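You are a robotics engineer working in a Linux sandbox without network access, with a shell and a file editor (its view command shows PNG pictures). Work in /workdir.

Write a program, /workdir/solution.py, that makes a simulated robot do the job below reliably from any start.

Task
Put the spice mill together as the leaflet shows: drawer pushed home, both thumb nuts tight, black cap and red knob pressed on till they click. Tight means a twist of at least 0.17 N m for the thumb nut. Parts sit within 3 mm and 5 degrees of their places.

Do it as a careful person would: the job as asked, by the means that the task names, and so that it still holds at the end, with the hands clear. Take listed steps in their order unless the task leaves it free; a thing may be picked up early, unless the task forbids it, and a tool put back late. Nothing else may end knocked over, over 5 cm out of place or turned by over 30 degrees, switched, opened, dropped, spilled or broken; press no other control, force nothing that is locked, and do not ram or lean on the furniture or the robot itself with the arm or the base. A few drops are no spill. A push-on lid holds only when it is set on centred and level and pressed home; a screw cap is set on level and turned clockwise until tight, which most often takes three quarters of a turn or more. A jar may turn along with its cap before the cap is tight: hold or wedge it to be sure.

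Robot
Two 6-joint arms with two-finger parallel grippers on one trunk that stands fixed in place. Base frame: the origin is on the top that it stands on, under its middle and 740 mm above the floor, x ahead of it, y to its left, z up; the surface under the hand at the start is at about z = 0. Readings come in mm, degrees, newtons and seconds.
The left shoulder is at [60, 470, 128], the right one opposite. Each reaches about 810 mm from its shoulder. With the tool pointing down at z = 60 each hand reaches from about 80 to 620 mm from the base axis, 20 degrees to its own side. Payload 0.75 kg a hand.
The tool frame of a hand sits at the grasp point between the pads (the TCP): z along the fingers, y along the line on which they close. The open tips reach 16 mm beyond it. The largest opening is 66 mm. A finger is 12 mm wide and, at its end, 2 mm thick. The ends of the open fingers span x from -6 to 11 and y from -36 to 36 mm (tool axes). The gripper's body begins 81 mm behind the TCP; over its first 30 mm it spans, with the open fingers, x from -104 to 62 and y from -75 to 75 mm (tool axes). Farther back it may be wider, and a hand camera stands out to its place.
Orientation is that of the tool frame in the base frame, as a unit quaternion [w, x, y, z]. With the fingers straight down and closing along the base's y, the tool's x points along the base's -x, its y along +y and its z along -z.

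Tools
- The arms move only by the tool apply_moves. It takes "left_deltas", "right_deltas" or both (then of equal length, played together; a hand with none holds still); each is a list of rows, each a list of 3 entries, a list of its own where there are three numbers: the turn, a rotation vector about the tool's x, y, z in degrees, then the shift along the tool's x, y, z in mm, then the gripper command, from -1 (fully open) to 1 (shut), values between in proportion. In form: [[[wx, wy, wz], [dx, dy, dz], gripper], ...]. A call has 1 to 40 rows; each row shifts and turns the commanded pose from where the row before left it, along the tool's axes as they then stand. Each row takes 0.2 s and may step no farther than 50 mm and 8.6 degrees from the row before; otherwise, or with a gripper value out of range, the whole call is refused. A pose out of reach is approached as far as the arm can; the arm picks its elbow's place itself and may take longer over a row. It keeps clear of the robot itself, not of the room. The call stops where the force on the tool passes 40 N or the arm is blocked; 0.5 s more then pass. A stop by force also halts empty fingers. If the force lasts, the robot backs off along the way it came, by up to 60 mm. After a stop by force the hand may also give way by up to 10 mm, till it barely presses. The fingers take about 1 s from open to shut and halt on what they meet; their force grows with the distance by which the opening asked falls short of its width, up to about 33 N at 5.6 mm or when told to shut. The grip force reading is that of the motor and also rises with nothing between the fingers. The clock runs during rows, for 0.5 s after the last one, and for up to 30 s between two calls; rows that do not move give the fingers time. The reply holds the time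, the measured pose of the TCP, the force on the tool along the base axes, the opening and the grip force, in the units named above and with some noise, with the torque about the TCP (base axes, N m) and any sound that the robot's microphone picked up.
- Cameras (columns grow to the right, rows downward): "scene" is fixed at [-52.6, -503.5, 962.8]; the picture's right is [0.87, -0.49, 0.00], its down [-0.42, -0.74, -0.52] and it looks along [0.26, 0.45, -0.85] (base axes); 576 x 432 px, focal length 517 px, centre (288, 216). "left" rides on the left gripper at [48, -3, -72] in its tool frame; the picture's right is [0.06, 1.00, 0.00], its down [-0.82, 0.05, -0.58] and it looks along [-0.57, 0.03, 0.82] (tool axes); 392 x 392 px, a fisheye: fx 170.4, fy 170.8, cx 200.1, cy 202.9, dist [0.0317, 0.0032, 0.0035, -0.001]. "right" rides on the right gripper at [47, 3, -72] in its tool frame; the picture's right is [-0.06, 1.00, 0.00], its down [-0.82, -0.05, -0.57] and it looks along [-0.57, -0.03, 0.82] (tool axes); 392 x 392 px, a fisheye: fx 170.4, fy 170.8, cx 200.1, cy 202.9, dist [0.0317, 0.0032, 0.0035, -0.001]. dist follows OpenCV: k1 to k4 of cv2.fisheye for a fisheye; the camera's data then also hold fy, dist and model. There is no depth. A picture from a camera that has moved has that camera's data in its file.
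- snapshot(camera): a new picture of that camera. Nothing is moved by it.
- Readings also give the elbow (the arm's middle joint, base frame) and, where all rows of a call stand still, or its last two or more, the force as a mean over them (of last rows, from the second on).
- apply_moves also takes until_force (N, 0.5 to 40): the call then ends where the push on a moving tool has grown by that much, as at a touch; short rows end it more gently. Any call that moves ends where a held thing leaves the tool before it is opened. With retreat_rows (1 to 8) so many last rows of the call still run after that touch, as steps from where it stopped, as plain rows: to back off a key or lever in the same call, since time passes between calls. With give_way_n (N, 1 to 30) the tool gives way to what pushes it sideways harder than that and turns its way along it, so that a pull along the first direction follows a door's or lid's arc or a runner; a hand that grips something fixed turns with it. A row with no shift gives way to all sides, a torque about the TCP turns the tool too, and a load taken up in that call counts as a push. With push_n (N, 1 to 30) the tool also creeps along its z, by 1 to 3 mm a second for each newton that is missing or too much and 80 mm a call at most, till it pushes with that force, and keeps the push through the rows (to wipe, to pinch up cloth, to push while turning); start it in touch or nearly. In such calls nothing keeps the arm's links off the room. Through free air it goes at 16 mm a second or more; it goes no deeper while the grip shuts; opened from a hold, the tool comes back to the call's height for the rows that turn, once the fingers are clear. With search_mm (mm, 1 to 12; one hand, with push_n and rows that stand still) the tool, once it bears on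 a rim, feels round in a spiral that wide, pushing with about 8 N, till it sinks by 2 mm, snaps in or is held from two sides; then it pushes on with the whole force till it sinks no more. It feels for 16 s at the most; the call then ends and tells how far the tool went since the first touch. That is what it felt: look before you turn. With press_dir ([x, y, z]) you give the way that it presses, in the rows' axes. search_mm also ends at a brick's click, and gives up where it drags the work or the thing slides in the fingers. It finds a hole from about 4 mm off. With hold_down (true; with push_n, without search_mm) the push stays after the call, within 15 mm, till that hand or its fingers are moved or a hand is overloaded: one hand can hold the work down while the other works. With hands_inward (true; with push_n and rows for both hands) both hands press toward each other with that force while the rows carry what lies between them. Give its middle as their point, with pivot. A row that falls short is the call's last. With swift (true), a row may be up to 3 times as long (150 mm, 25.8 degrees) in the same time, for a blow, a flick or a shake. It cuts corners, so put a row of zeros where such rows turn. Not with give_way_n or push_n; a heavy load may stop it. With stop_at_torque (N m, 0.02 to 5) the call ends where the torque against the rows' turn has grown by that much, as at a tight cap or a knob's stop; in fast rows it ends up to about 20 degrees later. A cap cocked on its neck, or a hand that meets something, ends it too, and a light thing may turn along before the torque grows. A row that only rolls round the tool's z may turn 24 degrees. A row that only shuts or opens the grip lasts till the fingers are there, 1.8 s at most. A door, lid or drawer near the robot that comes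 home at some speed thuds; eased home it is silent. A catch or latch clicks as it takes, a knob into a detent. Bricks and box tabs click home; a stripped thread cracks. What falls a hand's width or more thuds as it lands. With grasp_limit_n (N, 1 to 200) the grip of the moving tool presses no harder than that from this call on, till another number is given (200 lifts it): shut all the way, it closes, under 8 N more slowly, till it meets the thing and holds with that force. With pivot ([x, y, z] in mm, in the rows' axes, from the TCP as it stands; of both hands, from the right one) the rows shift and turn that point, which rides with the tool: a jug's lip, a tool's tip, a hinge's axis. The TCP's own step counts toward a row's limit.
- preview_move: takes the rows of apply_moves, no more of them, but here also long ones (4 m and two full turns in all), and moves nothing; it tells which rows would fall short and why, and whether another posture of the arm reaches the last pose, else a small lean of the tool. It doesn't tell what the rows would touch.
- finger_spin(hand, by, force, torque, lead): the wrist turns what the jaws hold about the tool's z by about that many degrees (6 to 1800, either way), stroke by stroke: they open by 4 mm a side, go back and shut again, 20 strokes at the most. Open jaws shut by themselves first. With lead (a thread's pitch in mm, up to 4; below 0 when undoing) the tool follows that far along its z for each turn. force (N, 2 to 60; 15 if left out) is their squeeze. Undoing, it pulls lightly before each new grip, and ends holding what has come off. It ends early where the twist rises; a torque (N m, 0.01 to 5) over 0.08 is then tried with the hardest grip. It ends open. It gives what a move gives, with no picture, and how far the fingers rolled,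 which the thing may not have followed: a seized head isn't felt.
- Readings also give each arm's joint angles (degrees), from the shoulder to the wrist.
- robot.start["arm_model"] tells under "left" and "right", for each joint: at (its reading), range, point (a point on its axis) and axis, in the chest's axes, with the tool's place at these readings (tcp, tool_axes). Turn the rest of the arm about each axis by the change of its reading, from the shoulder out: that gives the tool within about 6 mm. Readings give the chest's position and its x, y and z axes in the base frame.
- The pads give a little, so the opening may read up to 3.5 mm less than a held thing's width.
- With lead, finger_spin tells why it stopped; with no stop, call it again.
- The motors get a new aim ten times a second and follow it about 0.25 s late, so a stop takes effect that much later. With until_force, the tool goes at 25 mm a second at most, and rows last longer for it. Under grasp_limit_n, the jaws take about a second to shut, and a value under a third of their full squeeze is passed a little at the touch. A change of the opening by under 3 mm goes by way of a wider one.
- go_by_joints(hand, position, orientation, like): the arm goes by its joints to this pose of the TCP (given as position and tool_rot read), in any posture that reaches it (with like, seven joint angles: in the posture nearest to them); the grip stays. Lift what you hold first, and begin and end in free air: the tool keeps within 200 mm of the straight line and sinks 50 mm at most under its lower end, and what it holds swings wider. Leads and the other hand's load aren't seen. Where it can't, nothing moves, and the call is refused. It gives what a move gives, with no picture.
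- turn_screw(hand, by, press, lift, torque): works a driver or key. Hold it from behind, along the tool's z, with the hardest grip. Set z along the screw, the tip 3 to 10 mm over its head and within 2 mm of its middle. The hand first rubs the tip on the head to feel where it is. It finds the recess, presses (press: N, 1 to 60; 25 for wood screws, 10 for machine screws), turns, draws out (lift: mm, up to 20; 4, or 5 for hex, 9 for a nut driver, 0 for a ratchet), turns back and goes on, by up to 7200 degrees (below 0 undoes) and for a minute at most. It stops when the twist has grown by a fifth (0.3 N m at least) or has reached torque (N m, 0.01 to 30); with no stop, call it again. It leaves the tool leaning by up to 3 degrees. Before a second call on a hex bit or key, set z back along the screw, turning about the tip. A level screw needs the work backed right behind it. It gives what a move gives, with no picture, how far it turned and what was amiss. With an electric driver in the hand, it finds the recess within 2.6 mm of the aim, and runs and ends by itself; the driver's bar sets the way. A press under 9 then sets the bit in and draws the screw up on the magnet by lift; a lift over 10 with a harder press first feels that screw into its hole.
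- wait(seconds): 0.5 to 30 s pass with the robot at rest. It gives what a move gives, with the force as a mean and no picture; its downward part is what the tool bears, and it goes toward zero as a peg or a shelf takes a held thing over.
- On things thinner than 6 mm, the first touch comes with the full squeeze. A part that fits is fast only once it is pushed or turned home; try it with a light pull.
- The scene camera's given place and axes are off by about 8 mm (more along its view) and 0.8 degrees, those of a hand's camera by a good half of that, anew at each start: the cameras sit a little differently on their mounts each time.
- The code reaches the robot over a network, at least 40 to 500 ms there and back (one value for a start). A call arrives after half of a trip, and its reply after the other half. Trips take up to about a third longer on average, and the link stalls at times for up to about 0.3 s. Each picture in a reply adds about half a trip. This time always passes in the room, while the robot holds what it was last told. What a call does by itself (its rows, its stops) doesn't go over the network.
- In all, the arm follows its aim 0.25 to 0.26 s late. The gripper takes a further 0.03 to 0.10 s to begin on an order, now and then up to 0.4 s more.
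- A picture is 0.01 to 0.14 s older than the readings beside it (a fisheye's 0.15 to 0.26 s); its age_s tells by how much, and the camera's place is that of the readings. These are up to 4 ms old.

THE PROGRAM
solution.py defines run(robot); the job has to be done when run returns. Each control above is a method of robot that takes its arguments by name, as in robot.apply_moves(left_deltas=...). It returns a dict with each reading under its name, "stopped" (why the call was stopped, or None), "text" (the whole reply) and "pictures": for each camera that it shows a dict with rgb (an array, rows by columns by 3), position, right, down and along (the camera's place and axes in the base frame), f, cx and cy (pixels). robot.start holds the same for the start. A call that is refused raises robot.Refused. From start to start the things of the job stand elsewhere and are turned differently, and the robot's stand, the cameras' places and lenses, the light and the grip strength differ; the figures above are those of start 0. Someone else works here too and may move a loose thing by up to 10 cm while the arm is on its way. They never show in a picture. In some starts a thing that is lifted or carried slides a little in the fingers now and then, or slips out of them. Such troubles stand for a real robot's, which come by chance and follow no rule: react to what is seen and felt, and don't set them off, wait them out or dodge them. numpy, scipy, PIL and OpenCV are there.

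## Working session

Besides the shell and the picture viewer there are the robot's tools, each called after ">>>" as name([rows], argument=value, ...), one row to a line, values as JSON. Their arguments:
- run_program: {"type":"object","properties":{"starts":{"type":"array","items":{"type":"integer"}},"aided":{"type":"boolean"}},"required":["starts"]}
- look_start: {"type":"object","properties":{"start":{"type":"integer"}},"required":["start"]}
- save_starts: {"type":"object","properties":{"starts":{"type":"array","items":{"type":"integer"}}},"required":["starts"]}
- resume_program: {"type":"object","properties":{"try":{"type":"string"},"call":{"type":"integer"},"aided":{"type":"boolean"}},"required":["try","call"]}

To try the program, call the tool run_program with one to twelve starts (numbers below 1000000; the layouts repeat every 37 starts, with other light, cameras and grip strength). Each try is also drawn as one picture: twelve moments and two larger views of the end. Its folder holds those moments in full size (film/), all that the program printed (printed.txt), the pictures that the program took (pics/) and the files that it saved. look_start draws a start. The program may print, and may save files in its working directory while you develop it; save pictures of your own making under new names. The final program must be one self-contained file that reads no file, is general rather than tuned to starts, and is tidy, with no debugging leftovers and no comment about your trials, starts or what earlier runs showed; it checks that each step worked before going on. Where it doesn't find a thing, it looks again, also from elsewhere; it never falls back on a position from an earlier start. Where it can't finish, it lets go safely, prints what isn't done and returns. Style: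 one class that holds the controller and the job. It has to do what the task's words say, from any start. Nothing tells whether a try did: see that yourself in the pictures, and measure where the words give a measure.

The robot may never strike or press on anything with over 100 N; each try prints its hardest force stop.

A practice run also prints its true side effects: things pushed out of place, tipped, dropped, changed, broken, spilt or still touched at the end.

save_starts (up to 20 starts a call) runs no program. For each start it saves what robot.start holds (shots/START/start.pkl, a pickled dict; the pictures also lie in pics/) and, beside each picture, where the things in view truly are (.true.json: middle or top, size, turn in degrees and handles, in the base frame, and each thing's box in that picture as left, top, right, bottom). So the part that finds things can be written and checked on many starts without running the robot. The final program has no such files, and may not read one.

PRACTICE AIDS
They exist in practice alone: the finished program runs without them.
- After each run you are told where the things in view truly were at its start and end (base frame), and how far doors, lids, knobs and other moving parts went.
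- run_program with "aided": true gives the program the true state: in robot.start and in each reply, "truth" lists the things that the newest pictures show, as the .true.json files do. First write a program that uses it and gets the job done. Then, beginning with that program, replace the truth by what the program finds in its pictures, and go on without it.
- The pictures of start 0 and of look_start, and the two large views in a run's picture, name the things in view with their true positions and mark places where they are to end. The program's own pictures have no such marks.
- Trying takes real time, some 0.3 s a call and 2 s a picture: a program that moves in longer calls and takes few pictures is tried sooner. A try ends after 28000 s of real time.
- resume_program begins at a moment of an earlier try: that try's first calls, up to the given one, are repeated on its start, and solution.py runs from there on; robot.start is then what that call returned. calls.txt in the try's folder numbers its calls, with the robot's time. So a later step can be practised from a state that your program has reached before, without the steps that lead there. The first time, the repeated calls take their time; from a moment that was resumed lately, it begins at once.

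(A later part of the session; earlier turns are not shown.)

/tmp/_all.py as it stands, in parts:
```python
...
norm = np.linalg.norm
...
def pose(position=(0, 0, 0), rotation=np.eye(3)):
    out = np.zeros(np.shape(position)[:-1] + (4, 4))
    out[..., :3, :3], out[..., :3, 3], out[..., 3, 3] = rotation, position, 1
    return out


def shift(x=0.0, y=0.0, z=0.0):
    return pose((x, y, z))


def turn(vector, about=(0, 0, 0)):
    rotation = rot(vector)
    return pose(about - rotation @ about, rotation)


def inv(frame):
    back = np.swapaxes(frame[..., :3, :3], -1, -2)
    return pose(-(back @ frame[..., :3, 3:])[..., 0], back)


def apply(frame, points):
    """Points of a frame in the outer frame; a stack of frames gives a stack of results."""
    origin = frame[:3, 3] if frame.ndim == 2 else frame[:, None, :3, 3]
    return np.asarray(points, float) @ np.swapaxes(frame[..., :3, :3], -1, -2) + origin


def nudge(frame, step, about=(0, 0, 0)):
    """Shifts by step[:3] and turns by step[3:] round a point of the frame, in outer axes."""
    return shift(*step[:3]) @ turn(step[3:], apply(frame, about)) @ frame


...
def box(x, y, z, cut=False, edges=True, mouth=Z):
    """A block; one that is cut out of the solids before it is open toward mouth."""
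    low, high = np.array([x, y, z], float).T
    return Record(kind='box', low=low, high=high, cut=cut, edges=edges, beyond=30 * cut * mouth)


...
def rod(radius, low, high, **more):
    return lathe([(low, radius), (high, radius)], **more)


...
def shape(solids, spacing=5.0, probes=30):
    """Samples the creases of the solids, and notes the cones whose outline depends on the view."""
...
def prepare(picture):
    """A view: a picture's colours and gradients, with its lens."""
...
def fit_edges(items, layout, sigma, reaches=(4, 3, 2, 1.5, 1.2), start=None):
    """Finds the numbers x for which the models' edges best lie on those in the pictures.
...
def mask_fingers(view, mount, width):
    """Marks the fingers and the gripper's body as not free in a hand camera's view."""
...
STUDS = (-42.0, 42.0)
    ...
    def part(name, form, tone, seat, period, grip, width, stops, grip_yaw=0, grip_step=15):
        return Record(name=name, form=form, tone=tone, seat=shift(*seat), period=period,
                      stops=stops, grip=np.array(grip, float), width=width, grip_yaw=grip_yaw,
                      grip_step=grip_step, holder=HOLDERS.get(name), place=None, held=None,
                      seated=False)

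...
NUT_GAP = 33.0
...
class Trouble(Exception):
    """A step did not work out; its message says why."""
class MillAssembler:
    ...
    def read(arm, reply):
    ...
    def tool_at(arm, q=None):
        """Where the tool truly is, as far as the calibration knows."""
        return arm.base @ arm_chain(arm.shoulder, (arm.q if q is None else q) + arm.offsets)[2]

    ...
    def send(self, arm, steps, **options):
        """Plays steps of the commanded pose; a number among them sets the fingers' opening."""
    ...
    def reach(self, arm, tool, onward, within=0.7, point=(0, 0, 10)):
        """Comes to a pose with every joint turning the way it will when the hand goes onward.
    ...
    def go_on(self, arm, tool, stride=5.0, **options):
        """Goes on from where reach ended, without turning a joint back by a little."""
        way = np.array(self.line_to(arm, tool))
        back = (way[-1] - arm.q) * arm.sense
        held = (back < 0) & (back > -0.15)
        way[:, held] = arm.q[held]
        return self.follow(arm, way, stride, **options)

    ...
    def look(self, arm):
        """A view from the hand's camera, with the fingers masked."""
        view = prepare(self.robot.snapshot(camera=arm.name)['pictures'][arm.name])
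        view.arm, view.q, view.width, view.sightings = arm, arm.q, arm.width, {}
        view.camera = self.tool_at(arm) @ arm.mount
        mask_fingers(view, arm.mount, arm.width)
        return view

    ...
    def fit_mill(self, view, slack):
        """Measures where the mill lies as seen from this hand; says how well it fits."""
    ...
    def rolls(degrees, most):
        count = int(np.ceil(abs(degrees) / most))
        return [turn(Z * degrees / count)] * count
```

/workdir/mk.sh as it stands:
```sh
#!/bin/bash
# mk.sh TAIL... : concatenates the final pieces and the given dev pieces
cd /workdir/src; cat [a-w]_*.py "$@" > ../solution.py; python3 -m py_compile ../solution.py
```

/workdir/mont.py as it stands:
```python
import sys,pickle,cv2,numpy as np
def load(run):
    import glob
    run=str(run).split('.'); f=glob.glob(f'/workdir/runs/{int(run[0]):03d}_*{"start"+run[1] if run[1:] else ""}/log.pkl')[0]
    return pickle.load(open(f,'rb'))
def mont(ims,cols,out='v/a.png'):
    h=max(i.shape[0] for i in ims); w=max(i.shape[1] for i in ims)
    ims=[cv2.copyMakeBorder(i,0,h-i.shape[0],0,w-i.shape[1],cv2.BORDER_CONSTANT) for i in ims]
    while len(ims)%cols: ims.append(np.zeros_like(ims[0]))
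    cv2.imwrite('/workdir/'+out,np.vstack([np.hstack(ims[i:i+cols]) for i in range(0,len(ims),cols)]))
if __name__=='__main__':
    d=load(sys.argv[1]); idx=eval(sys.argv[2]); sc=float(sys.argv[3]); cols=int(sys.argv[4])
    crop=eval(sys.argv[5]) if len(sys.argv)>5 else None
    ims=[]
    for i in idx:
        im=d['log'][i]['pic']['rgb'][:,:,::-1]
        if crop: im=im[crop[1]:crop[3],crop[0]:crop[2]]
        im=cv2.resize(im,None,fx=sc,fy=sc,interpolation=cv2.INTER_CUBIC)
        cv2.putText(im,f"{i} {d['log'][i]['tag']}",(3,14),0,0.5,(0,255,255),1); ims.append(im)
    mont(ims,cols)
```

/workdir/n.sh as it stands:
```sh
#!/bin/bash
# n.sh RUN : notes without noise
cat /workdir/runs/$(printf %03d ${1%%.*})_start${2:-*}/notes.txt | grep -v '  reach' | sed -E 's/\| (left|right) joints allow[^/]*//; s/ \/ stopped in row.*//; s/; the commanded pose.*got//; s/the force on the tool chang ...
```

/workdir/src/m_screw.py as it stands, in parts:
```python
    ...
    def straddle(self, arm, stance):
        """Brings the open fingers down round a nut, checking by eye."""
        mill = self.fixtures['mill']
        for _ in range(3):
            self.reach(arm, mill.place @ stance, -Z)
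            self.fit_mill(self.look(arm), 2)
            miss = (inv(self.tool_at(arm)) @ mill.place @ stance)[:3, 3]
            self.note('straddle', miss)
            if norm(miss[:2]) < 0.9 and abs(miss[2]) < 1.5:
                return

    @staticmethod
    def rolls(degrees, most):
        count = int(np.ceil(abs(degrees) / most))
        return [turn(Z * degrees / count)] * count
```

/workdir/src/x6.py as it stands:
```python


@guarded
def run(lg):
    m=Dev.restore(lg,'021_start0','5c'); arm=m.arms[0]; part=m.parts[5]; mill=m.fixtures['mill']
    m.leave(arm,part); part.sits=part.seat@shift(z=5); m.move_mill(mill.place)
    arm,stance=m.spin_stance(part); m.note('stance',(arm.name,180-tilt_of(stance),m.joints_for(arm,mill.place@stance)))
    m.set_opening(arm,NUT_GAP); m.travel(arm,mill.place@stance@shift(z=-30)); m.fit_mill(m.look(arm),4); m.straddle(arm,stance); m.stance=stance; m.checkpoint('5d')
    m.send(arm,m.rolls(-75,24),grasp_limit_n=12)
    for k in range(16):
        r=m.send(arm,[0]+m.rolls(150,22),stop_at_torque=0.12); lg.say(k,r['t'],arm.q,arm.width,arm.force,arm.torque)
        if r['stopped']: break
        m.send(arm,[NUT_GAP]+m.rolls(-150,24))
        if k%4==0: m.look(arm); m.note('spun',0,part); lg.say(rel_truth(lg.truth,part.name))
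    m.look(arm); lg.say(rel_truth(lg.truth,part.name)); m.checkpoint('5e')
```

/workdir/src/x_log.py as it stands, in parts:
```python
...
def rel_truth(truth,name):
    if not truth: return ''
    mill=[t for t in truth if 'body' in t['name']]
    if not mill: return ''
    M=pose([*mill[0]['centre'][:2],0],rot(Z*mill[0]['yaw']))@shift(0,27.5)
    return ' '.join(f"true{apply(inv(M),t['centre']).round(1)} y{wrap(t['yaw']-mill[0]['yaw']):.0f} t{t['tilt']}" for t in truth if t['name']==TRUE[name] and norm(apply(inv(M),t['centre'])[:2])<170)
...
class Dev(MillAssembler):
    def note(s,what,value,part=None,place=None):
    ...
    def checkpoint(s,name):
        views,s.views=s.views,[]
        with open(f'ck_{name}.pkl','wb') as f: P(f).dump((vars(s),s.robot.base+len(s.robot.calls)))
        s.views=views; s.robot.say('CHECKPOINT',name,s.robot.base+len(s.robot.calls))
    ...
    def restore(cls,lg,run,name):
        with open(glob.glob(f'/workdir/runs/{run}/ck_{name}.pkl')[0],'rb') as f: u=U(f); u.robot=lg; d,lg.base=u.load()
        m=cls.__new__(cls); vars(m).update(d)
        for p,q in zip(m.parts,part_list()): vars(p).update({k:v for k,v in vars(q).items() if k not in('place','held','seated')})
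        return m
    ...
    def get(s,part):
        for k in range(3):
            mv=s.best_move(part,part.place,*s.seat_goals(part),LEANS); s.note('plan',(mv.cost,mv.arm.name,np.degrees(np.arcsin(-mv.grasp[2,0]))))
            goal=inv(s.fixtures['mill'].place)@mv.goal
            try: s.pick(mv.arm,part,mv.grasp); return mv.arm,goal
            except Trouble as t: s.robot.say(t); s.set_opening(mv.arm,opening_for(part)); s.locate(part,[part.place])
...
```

View /workdir/v/a.png

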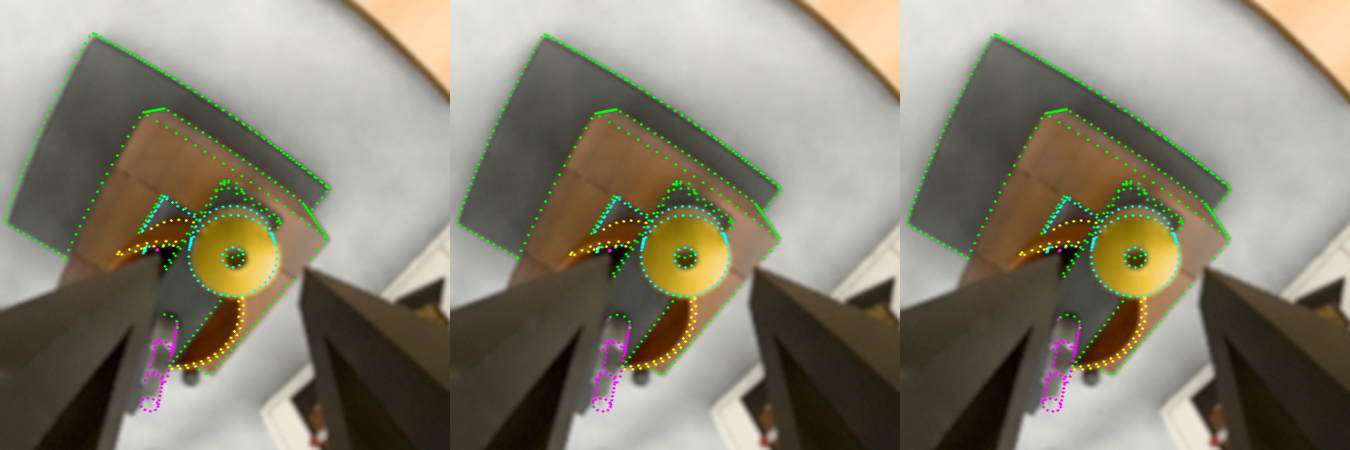

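```bash
cd /workdir && python3 - <<'EOF'
p='src/m_screw.py'; s=open(p).read()
a=s.index("        for _ in range(3):\n            self.reach"); b=s.index("    @staticmethod\n    def rolls")
s=s[:a]+'''        for _ in range(3):
            self.reach(arm, mill.place @ stance @ shift(z=-17), -Z, 1.0)
            self.fit_mill(self.look(arm), 2)
            miss = (inv(self.tool_at(arm)) @ mill.place @ stance)[:3, 3]
            self.note('straddle', miss)
            if norm(miss[:2]) < 1.2:
                break
        if self.go_on(arm, mill.place @ stance, until_force=12)['stopped']:
            raise Trouble('the fingers came down on the nut')
        self.fit_mill(self.look(arm), 2)
        self.note('straddled', (inv(self.tool_at(arm)) @ mill.place @ stance)[:3, 3])

'''+s[b:]
open(p,'w').write(s)
EOF
./mk.sh x_log.py x6.py
```

```text
(no output)
```

>>> resume_program(try="021_start0", call=192, aided=true)

```text
start 0: the program ran to its end; ended at 366 s after 48 calls; force stops 0; side effects: sm bridge is still touched; picture: runs/023_start0/film.png
truly, at the start (base frame, mm): spice mill body middle [285.0, 80.0, 74.0], turned -90.0 degrees; mill drawer middle [398.0, 452.0, 35.0], turned -89.0 degrees; ring burr middle [203.0, 471.0, 30.0], turned 139.0 degrees; burr spindle middle [365.0, 300.0, 67.0], turned -90.0 degrees; copper hopper middle [393.0, 205.0, 23.0], turned -131.0 degrees; mill bridge middle [305.0, 413.0, 29.0], turned -90.0 degrees; spacer collar middle [334.0, -34.0, 9.0], turned -78.0 degrees; mill crank middle [187.0, -205.0, 21.0], turned 46.0 degrees; thumb nut middle [148.0, 27.0, 7.0], turned -177.0 degrees; thumb nut middle [210.0, -335.0, 7.0], turned -109.0 degrees; spindle cap middle [381.0, -36.0,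 8.0], turned -38.0 degrees; crank knob middle [415.0, -173.0, 18.0], turned -148.0 degrees; spice mill leaflet middle [557.0, 169.0, 133.0], turned -91.0 degrees; mill works board middle [290.0, 370.0, 12.0], turned -90.0 degrees; mill crank board middle [266.0, -180.0, 5.0], turned -98.0 degrees
truly, at the end (base frame, mm): spice mill body middle [285.0, 80.0, 74.0], turned -90.0 degrees; mill drawer middle [397.0, 452.0, 35.0], turned -89.0 degrees; ring burr middle [312.0, 80.0, 80.0], turned 90.0 degrees; burr spindle middle [312.0, 80.0, 117.0], turned -95.0 degrees; copper hopper middle [311.0, 80.0, 104.0], turned -34.0 degrees; mill bridge middle [312.0, 79.0, 132.0], turned -90.0 degrees; spacer collar middle [334.0, -34.0, 9.0], turned -78.0 degrees; mill crank middle [187.0, -205.0, 21.0], turned 46.0 degrees; thumb nut middle [312.0, 122.0, 143.0], turned -155.0 degrees; thumb nut middle [210.0, -335.0, 7.0], turned -109.0 degrees; spindle cap middle [381.0, -36.0, 8.0], turned -38.0 degrees; crank knob middle [415.0, -173.0, 18.0], turned -148.0 degrees; spice mill leaflet middle [557.0, 169.0, 133.0], turned -91.0 degrees; mill works board middle [290.0, 370.0, 12.0], turned -90.0 degrees; mill crank board middle [266.0, -180.0, 5.0], turned -98.0 degrees
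```

```bash
cd /workdir && ./n.sh 23 | grep -v "stop_at_torque': 0.12}  $"
```

```text
195 p0 257s thumb nut left [-41.69   1.05 142.46] true[-42.   -0.5 148. ] y-73 t0
195 p0 257s  stance left 0.15 [-53.17  15.52  82.68   0.02  84.58   4.12]
200 p2 264s  straddle [ 0.51 -0.62 17.53]
   call 201 {'until_force': 12}  
202 p3 266s  straddled [-0.18  0.51 -0.54]
CHECKPOINT 5d 202
0 270.8 [-52.97  15.82  82.74   0.16  84.46  78.99] 22.9 [-1.5  4.1 -0.3] [-0.09 -0.1   0.07]
206 p4 274s thumb nut spun 0 true[-42.   -0.5 148. ] y159 t0
true[-42.   -0.5 148. ] y159 t0
1 278.0 [-52.88  15.88  82.81   0.32  84.42  78.7 ] 22.5 [ 1.9 -0.5  2. ] [0.16 0.16 0.06]
2 283.2 [-52.88  15.87  82.94   0.15  84.26  78.7 ] 22.6 [0.8 0.9 0.3] [0.16 0.13 0.02]
3 289.4 [-52.88  15.9   82.94   0.27  84.26  78.52] 22.7 [1.4 1.  0.3] [0.16 0.13 0.03]
4 295.4 [-52.87  15.99  82.89   0.34  84.34  78.81] 22.4 [ 1.2  0.5 -0.2] [ 0.24  0.05 -0.01]
215 p5 298s thumb nut spun 0 true[-42.   -0.5 147. ] y-20 t0
true[-42.   -0.5 147. ] y-20 t0
5 301.7 [-52.9   15.98  82.99   0.39  84.28  78.5 ] 22.5 [ 0.9  0.7 -0.3] [0.21 0.06 0.06]
6 307.9 [-52.92  15.99  82.99   0.39  84.27  78.52] 22.6 [1.1 0.1 0.3] [0.21 0.   0.06]
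7 313.9 [-52.93  15.99  82.97   0.39  84.24  78.31] 22.6 [ 1.7 -1.5  0.2] [0.15 0.09 0.04]
8 320.5 [-52.89  16.    82.97   0.28  84.3   78.56] 22.6 [0.1 3.4 0. ] [0.17 0.05 0.02]
224 p6 323s thumb nut spun 0 true[-42.   -0.5 145. ] y160 t0
true[-42.   -0.5 145. ] y160 t0
9 327.0 [-52.97  16.    82.97   0.32  84.19  78.2 ] 22.7 [ 1.7 -1.6 -0.7] [0.08 0.11 0.03]
10 333.0 [-52.91  16.01  82.91   0.28  84.29  78.34] 22.7 [ 0.8  0.7 -0.2] [0.08 0.09 0.07]
11 339.2 [-52.89  16.    82.92   0.28  84.3   78.45] 22.8 [0.9 1.1 0.2] [0.14 0.1  0.02]
12 345.3 [-52.99  16.02  82.89   0.28  84.31  78.59] 22.5 [ 2.  -0.8  0.4] [0.17 0.01 0.08]
233 p7 348s thumb nut spun 0 true[-42.   -0.5 144. ] y-21 t0
true[-42.   -0.5 144. ] y-21 t0
13 351.8 [-52.95  15.97  83.01   0.27  84.18  78.4 ] 22.4 [ 2.   0.1 -0.4] [0.13 0.05 0.06]
14 358.1 [-52.88  16.01  82.9    0.28  84.3   78.29] 22.7 [0.7 1.5 0.4] [0.16 0.01 0.01]
15 363.4 [-52.89  15.95  82.99   0.39  84.31  78.4 ] 22.7 [ 1.   2.6 -0.4] [0.09 0.12 0.11]
true[-42.   -0.5 143. ] y-65 t0
CHECKPOINT 5e 240
```

```bash
cd /workdir && python3 - <<'EOF'
from mont import *
d=load(23); print([round(c[3],1) for c in d['calls']])
EOF
ls -la --time-style=full-iso runs/023_start0/ | awk '{print $7,$9}'
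cat > src/x6.py <<'EOF'


@guarded
def run(lg):
    m=Dev.restore(lg,'023_start0','5e'); arm=m.arms[0]; part=m.parts[5]; mill=m.fixtures['mill']
    def say(k,r): lg.say(k,r['t'],arm.q,arm.width,arm.force,arm.torque)
    for k in range(6):
        r=m.send(arm,[0]+m.rolls(150,22),stop_at_torque=0.12); say(k,r)
        if r['stopped']: break
        m.send(arm,[NUT_GAP]+m.rolls(-150,24))
    m.look(arm); lg.say(rel_truth(lg.truth,part.name))
    say('open',m.send(arm,[NUT_GAP,pose(),pose()])); say('back',m.send(arm,m.rolls(-30-arm.q[5],24)))
    m.look(arm); lg.say(rel_truth(lg.truth,part.name)); m.checkpoint('5f')
    say('shut',m.send(arm,[0,pose(),pose()],grasp_limit_n=200))
    for k in range(12):
        r=m.send(arm,m.rolls(2.5,3)+[pose()]*3); say(k,r); m.look(arm); lg.say(rel_truth(lg.truth,part.name),[t['yaw'] for t in lg.truth if 'body' in t['name']])
        if arm.torque[2]>0.5: break
EOF
./mk.sh x_log.py x6.py
```

```text
[2.2, 1.5, 1.0, 1.0, 2.7, 1.1, 1.8, 1.0, 1.4, 1.0, 1.2, 6.3, 3.6, 1.0, 6.5, 2.4, 4.4, 3.3, 5.9, 2.7, 5.8, 2.4, 1.0, 6.2, 3.6, 6.3, 3.3, 7.0, 3.2, 7.9, 3.1, 1.1, 6.6, 3.4, 7.4, 3.8, 7.5, 4.3, 7.8, 4.0, 1.0, 8.0, 3.5, 8.0, 3.5, 5.1, 3.5, 1.1]
 
08:21:27.816346094 .
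08:17:41.116337809 ..
00:00:00.000000000 calls.txt
08:17:58.373582830 ck_5d.pkl
08:20:45.312344541 ck_5e.pkl
08:21:27.808346094 film
00:00:00.000000000 film.png
08:20:45.316951470 log.pkl
08:20:45.312344541 notes.txt
08:20:45.293544971 pics
08:17:41.606227770 printed.txt
08:17:41.124599128 solution.py
```

>>> resume_program(try="023_start0", call=240, aided=true)

```text
start 0: the program ran to its end; ended at 391 s after 30 calls; force stops 0; side effects: sm nut0 is still touched; picture: runs/024_start0/film.png
truly, at the start (base frame, mm): spice mill body middle [285.0, 80.0, 74.0], turned -90.0 degrees; mill drawer middle [398.0, 452.0, 35.0], turned -89.0 degrees; ring burr middle [203.0, 471.0, 30.0], turned 139.0 degrees; burr spindle middle [365.0, 300.0, 67.0], turned -90.0 degrees; copper hopper middle [393.0, 205.0, 23.0], turned -131.0 degrees; mill bridge middle [305.0, 413.0, 29.0], turned -90.0 degrees; spacer collar middle [334.0, -34.0, 9.0], turned -78.0 degrees; mill crank middle [187.0, -205.0, 21.0], turned 46.0 degrees; thumb nut middle [148.0, 27.0, 7.0], turned -177.0 degrees; thumb nut middle [210.0, -335.0, 7.0], turned -109.0 degrees; spindle cap middle [381.0, -36.0, 8.0], turned -38.0 degrees; crank knob middle [415.0, -173.0, 18.0], turned -148.0 degrees; spice mill leaflet middle [557.0, 169.0, 133.0], turned -91.0 degrees; mill works board middle [290.0, 370.0, 12.0], turned -90.0 degrees; mill crank board middle [266.0, -180.0, 5.0], turned -98.0 degrees
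truly, at the end (base frame, mm): spice mill body middle [285.0, 80.0, 74.0], turned -90.0 degrees; mill drawer middle [397.0, 452.0, 35.0], turned -89.0 degrees; ring burr middle [312.0, 80.0, 80.0], turned 90.0 degrees; burr spindle middle [312.0, 80.0, 117.0], turned -95.0 degrees; copper hopper middle [311.0, 80.0, 104.0], turned -34.0 degrees; mill bridge middle [312.0, 79.0, 132.0], turned -90.0 degrees; spacer collar middle [334.0, -34.0, 9.0], turned -78.0 degrees; mill crank middle [187.0, -205.0, 21.0], turned 46.0 degrees; thumb nut middle [312.0, 122.0, 142.0], turned 167.0 degrees; thumb nut middle [210.0, -335.0, 7.0], turned -109.0 degrees; spindle cap middle [381.0, -36.0, 8.0], turned -38.0 degrees; crank knob middle [415.0, -173.0, 18.0], turned -148.0 degrees; spice mill leaflet middle [557.0, 169.0, 133.0], turned -91.0 degrees; mill works board middle [290.0, 370.0, 12.0], turned -90.0 degrees; mill crank board middle [266.0, -180.0, 5.0], turned -98.0 degrees
```

```bash
cd /workdir && ./n.sh 24 | grep -v "stop_at_torque': 0.12}  $"
```

```text
   call 241 {'stop_at_torque': 0.12} STOP stopped in row 4 (left hand): the torque grew by the amount asked; the commanded pose is now the measured one
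0 368.4 [-53.21  16.01  82.9    0.02  84.9  -23.26] 23.3 [-2.   1.7  0.3] [-0.08 -0.16 -0.08]
true[-42.   -0.5 142. ] y-88 t0
open 369.9 [-52.98  16.03  82.87   0.09  85.04 -23.19] 33.3 [-0.6  1.9 -0.5] [ 0.15  0.02 -0.01]
back 370.7 [-53.09  16.01  82.9    0.12  84.75 -30.23] 33.3 [-0.9  1.8 -0.6] [ 0.02 -0.09 -0.03]
true[-42.   -0.5 142. ] y-88 t0
CHECKPOINT 5f 245
shut 372.3 [-53.2   16.01  82.89   0.02  84.69 -30.43] 22.3 [ 0.1 -0.5 -0.6] [-0.12  0.02  0.02]
0 373.7 [-53.2   16.    82.9    0.03  84.68 -29.41] 22.3 [ 0.9 -1.6  1.3] [0.06 0.09 0.27]
true[-42.   -0.5 142. ] y-89 t0 [-90.0]
1 375.2 [-53.18  16.01  82.89  -0.01  84.69 -27.01] 22.3 [ 1.2 -2.1  2.6] [0.11 0.02 0.28]
true[-42.   -0.5 142. ] y-91 t0 [-90.0]
2 376.7 [-53.17  15.98  82.93  -0.02  84.64 -24.78] 22.3 [ 1.7 -1.4  2.3] [0.13 0.03 0.33]
true[-42.   -0.5 142. ] y-93 t0 [-90.0]
3 378.3 [-53.18  15.97  82.94   0.06  84.64 -22.67] 22.3 [ 0.6 -1.8  1.3] [0.12 0.05 0.33]
true[-42.   -0.5 142. ] y-95 t0 [-90.0]
4 379.8 [-53.19  15.97  83.     0.1   84.64 -20.41] 22.3 [ 0.5 -1.2  1.8] [ 0.05 -0.05  0.39]
true[-42.   -0.5 142. ] y-98 t0 [-90.0]
5 381.3 [-53.19  15.98  82.98   0.1   84.69 -17.85] 22.4 [ 0.2 -0.1 -0.2] [-0.13  0.07  0.41]
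true[-42.   -0.5 142. ] y-99 t0 [-90.0]
6 382.8 [-53.18  16.03  82.9    0.08  84.86 -15.2 ] 22.9 [-2.8  2.4 -0.6] [-0.14 -0.03  0.39]
true[-42.   -0.5 142. ] y-100 t0 [-90.0]
7 384.4 [-53.19  15.99  82.9    0.12  84.9  -12.81] 22.5 [-2.8  2.8 -0.4] [-0.2  -0.09  0.34]
true[-42.   -0.5 142. ] y-100 t0 [-90.0]
8 385.9 [-53.08  15.98  82.96  -0.12  85.04 -10.04] 22.6 [-0.6  0.9  1.3] [ 0.04 -0.11  0.35]
true[-42.   -0.5 142. ] y-101 t0 [-90.0]
9 387.4 [-53.08  15.98  83.    -0.06  85.09  -7.93] 22.8 [-0.9 -0.2  4.1] [0.05 0.25 0.4 ]
true[-42.   -0.5 142. ] y-101 t0 [-90.0]
10 388.9 [-53.11  15.94  82.97   0.14  85.23  -5.15] 22.8 [-1.8  2.   3. ] [-0.03  0.2   0.35]
true[-42.   -0.5 142. ] y-102 t0 [-90.0]
11 390.4 [-53.08  15.92  82.99   0.1   85.29  -2.99] 22.6 [-0.8  0.5  5.7] [0.23 0.06 0.43]
true[-42.   -0.5 142. ] y-103 t0 [-90.0]
```

```bash
cd /workdir
cat > mm.py <<'EOF'
from off import *
def mk(top=80,post=126,stud=148,half=52,plate=12,slot=52,bush=63,px=70,py0=115,py1=60,seam=False):
    return shape([box((-px, px), (-py0, py1), (0, plate)), box((-half, half), (-half, half), (plate, top)),
              box((-36, 36), (-half-.05, -half), (57, 72)),
              box((-25, 25), (-25, 25), (top-6, top), cut=True), rod(18, 52, top-6, cut=True),
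              box((-29.7, 29.7), (-half, 44), (plate, slot), cut=True, mouth=-Y),
              rod(8, 55, bush), rod(4.5, 57, bush, cut=True)]
             + [rod(6, top, post, at=(x, 0)) for x in STUDS] + [rod(3, post, stud, at=(x, 0)) for x in STUDS], 3.0, 45)
V=[]
for r in ('16','17','20.14','20.25','20.10','20.19'):
    d=load(r)
    for l in d['log']:
        sh=l.get('shapes',[]); P=[p for k,p in sh if k=='MILL']
        if P and norm(apply(P[0],(0,0,80)))<230 and apply(P[0],(0,0,80))[2]>40 and not any(k=='BRIDGE' and norm((p-P[0])[:3,3])<170 for k,p in sh):
            v=prepare(l['pic']); mask_fingers(v,l['mount'],l['read'][l['cam']+'_width']); V.append([v,P[0],[(globals()[k],p) for k,p in sh if k!='MILL' and norm(p[:3,3])<230]])
print(len(V))
def total(**k):
    f=mk(**k); t=0
    for e in V:
        v,P,c=e; r=fit_edges([(v,f,c)],lambda x:[nudge(P,x,(0,0,80))],(4,4,4,2,2,2),(3,2,1.5,1.2,1.2)); t+=r.score*(r.counts[0]+5)
    return round(t/len(V),1)
base={}
for k,vals in dict(top=(79,80,81,82),post=(125,126,127,128,129),stud=(147,148,149),half=(51.5,52,52.5,53),plate=(11,12,13),slot=(50,51,52,53),bush=(62,63,64,65)).items():
    s=[total(**{**base,k:v}) for v in vals]; base[k]=vals[int(np.argmax(s))]; print(k,dict(zip(vals,s)),flush=True)
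EOF
python3 mm.py
```

```text
42
top {79: 148.2, 80: 148.2, 81: 145.1, 82: 143.7}
post {125: 147.1, 126: 148.2, 127: 148.3, 128: 147.9, 129: 146.9}
stud {147: 148.6, 148: 148.3, 149: 148.4}
half {51.5: 138.7, 52: 148.6, 52.5: 150.5, 53: 142.2}
plate {11: 148.8, 12: 150.5, 13: 148.0}
slot {50: 150.6, 51: 150.0, 52: 150.5, 53: 150.6}
bush {62: 150.4, 63: 150.6, 64: 150.8, 65: 150.9}
```

```bash
cd /workdir && ls && wc -l src/* && cat mk.sh n.sh
```

```text
__pycache__
c1.py
c2.py
cov.py
d1.py
d2.py
d3.py
d4.py
d5.py
d6.py
d7.py
d8.py
d9.py
dev.py
e1.pkl
e1.py
e2.py
f1.py
f2.py
fake.py
fr.py
h1.py
h2.py
h3.py
lay.py
m1.pkl
m1.py
mk.sh
mm.py
mont.py
n.sh
off.py
p1.py
pics
pl.py
prof.py
r1.py
runs
sh.py
sh2.py
shots
solution.py
src
start0
tab.py
v
w1.py
w2.py
w3.py
z.py
   93 src/a_geom.py
  126 src/b_shape.py
   39 src/c_arm.py
  192 src/d_vis.py
   74 src/e_hand.py
   87 src/f_parts.py
  276 src/g_move.py
  205 src/h_survey.py
  193 src/i_find.py
   66 src/j_plan.py
   99 src/k_pick.py
   48 src/l_fit.py
   41 src/m_screw.py
   38 src/x1.py
   41 src/x2.py
   65 src/x3.py
   33 src/x4.py
   14 src/x5.py
   17 src/x6.py
   16 src/x7.py
    5 src/x8.py
   57 src/x_base.py
   91 src/x_log.py
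 1916 total
#!/bin/bash
# mk.sh TAIL... : concatenates the final pieces and the given dev pieces
cd /workdir/src; cat [a-w]_*.py "$@" > ../solution.py; python3 -m py_compile ../solution.py
#!/bin/bash
# n.sh RUN : notes without noise
cat /workdir/runs/$(printf %03d ${1%%.*})_start${2:-*}/notes.txt | grep -v '  reach' | sed -E 's/\| (left|right) joints allow[^/]*//; s/ \/ stopped in row.*//; s/; the commanded pose.*got//; s/the force on the tool changed by as much as was asked/FORCE/; s/STOP None//; s/apply_moves //'
```

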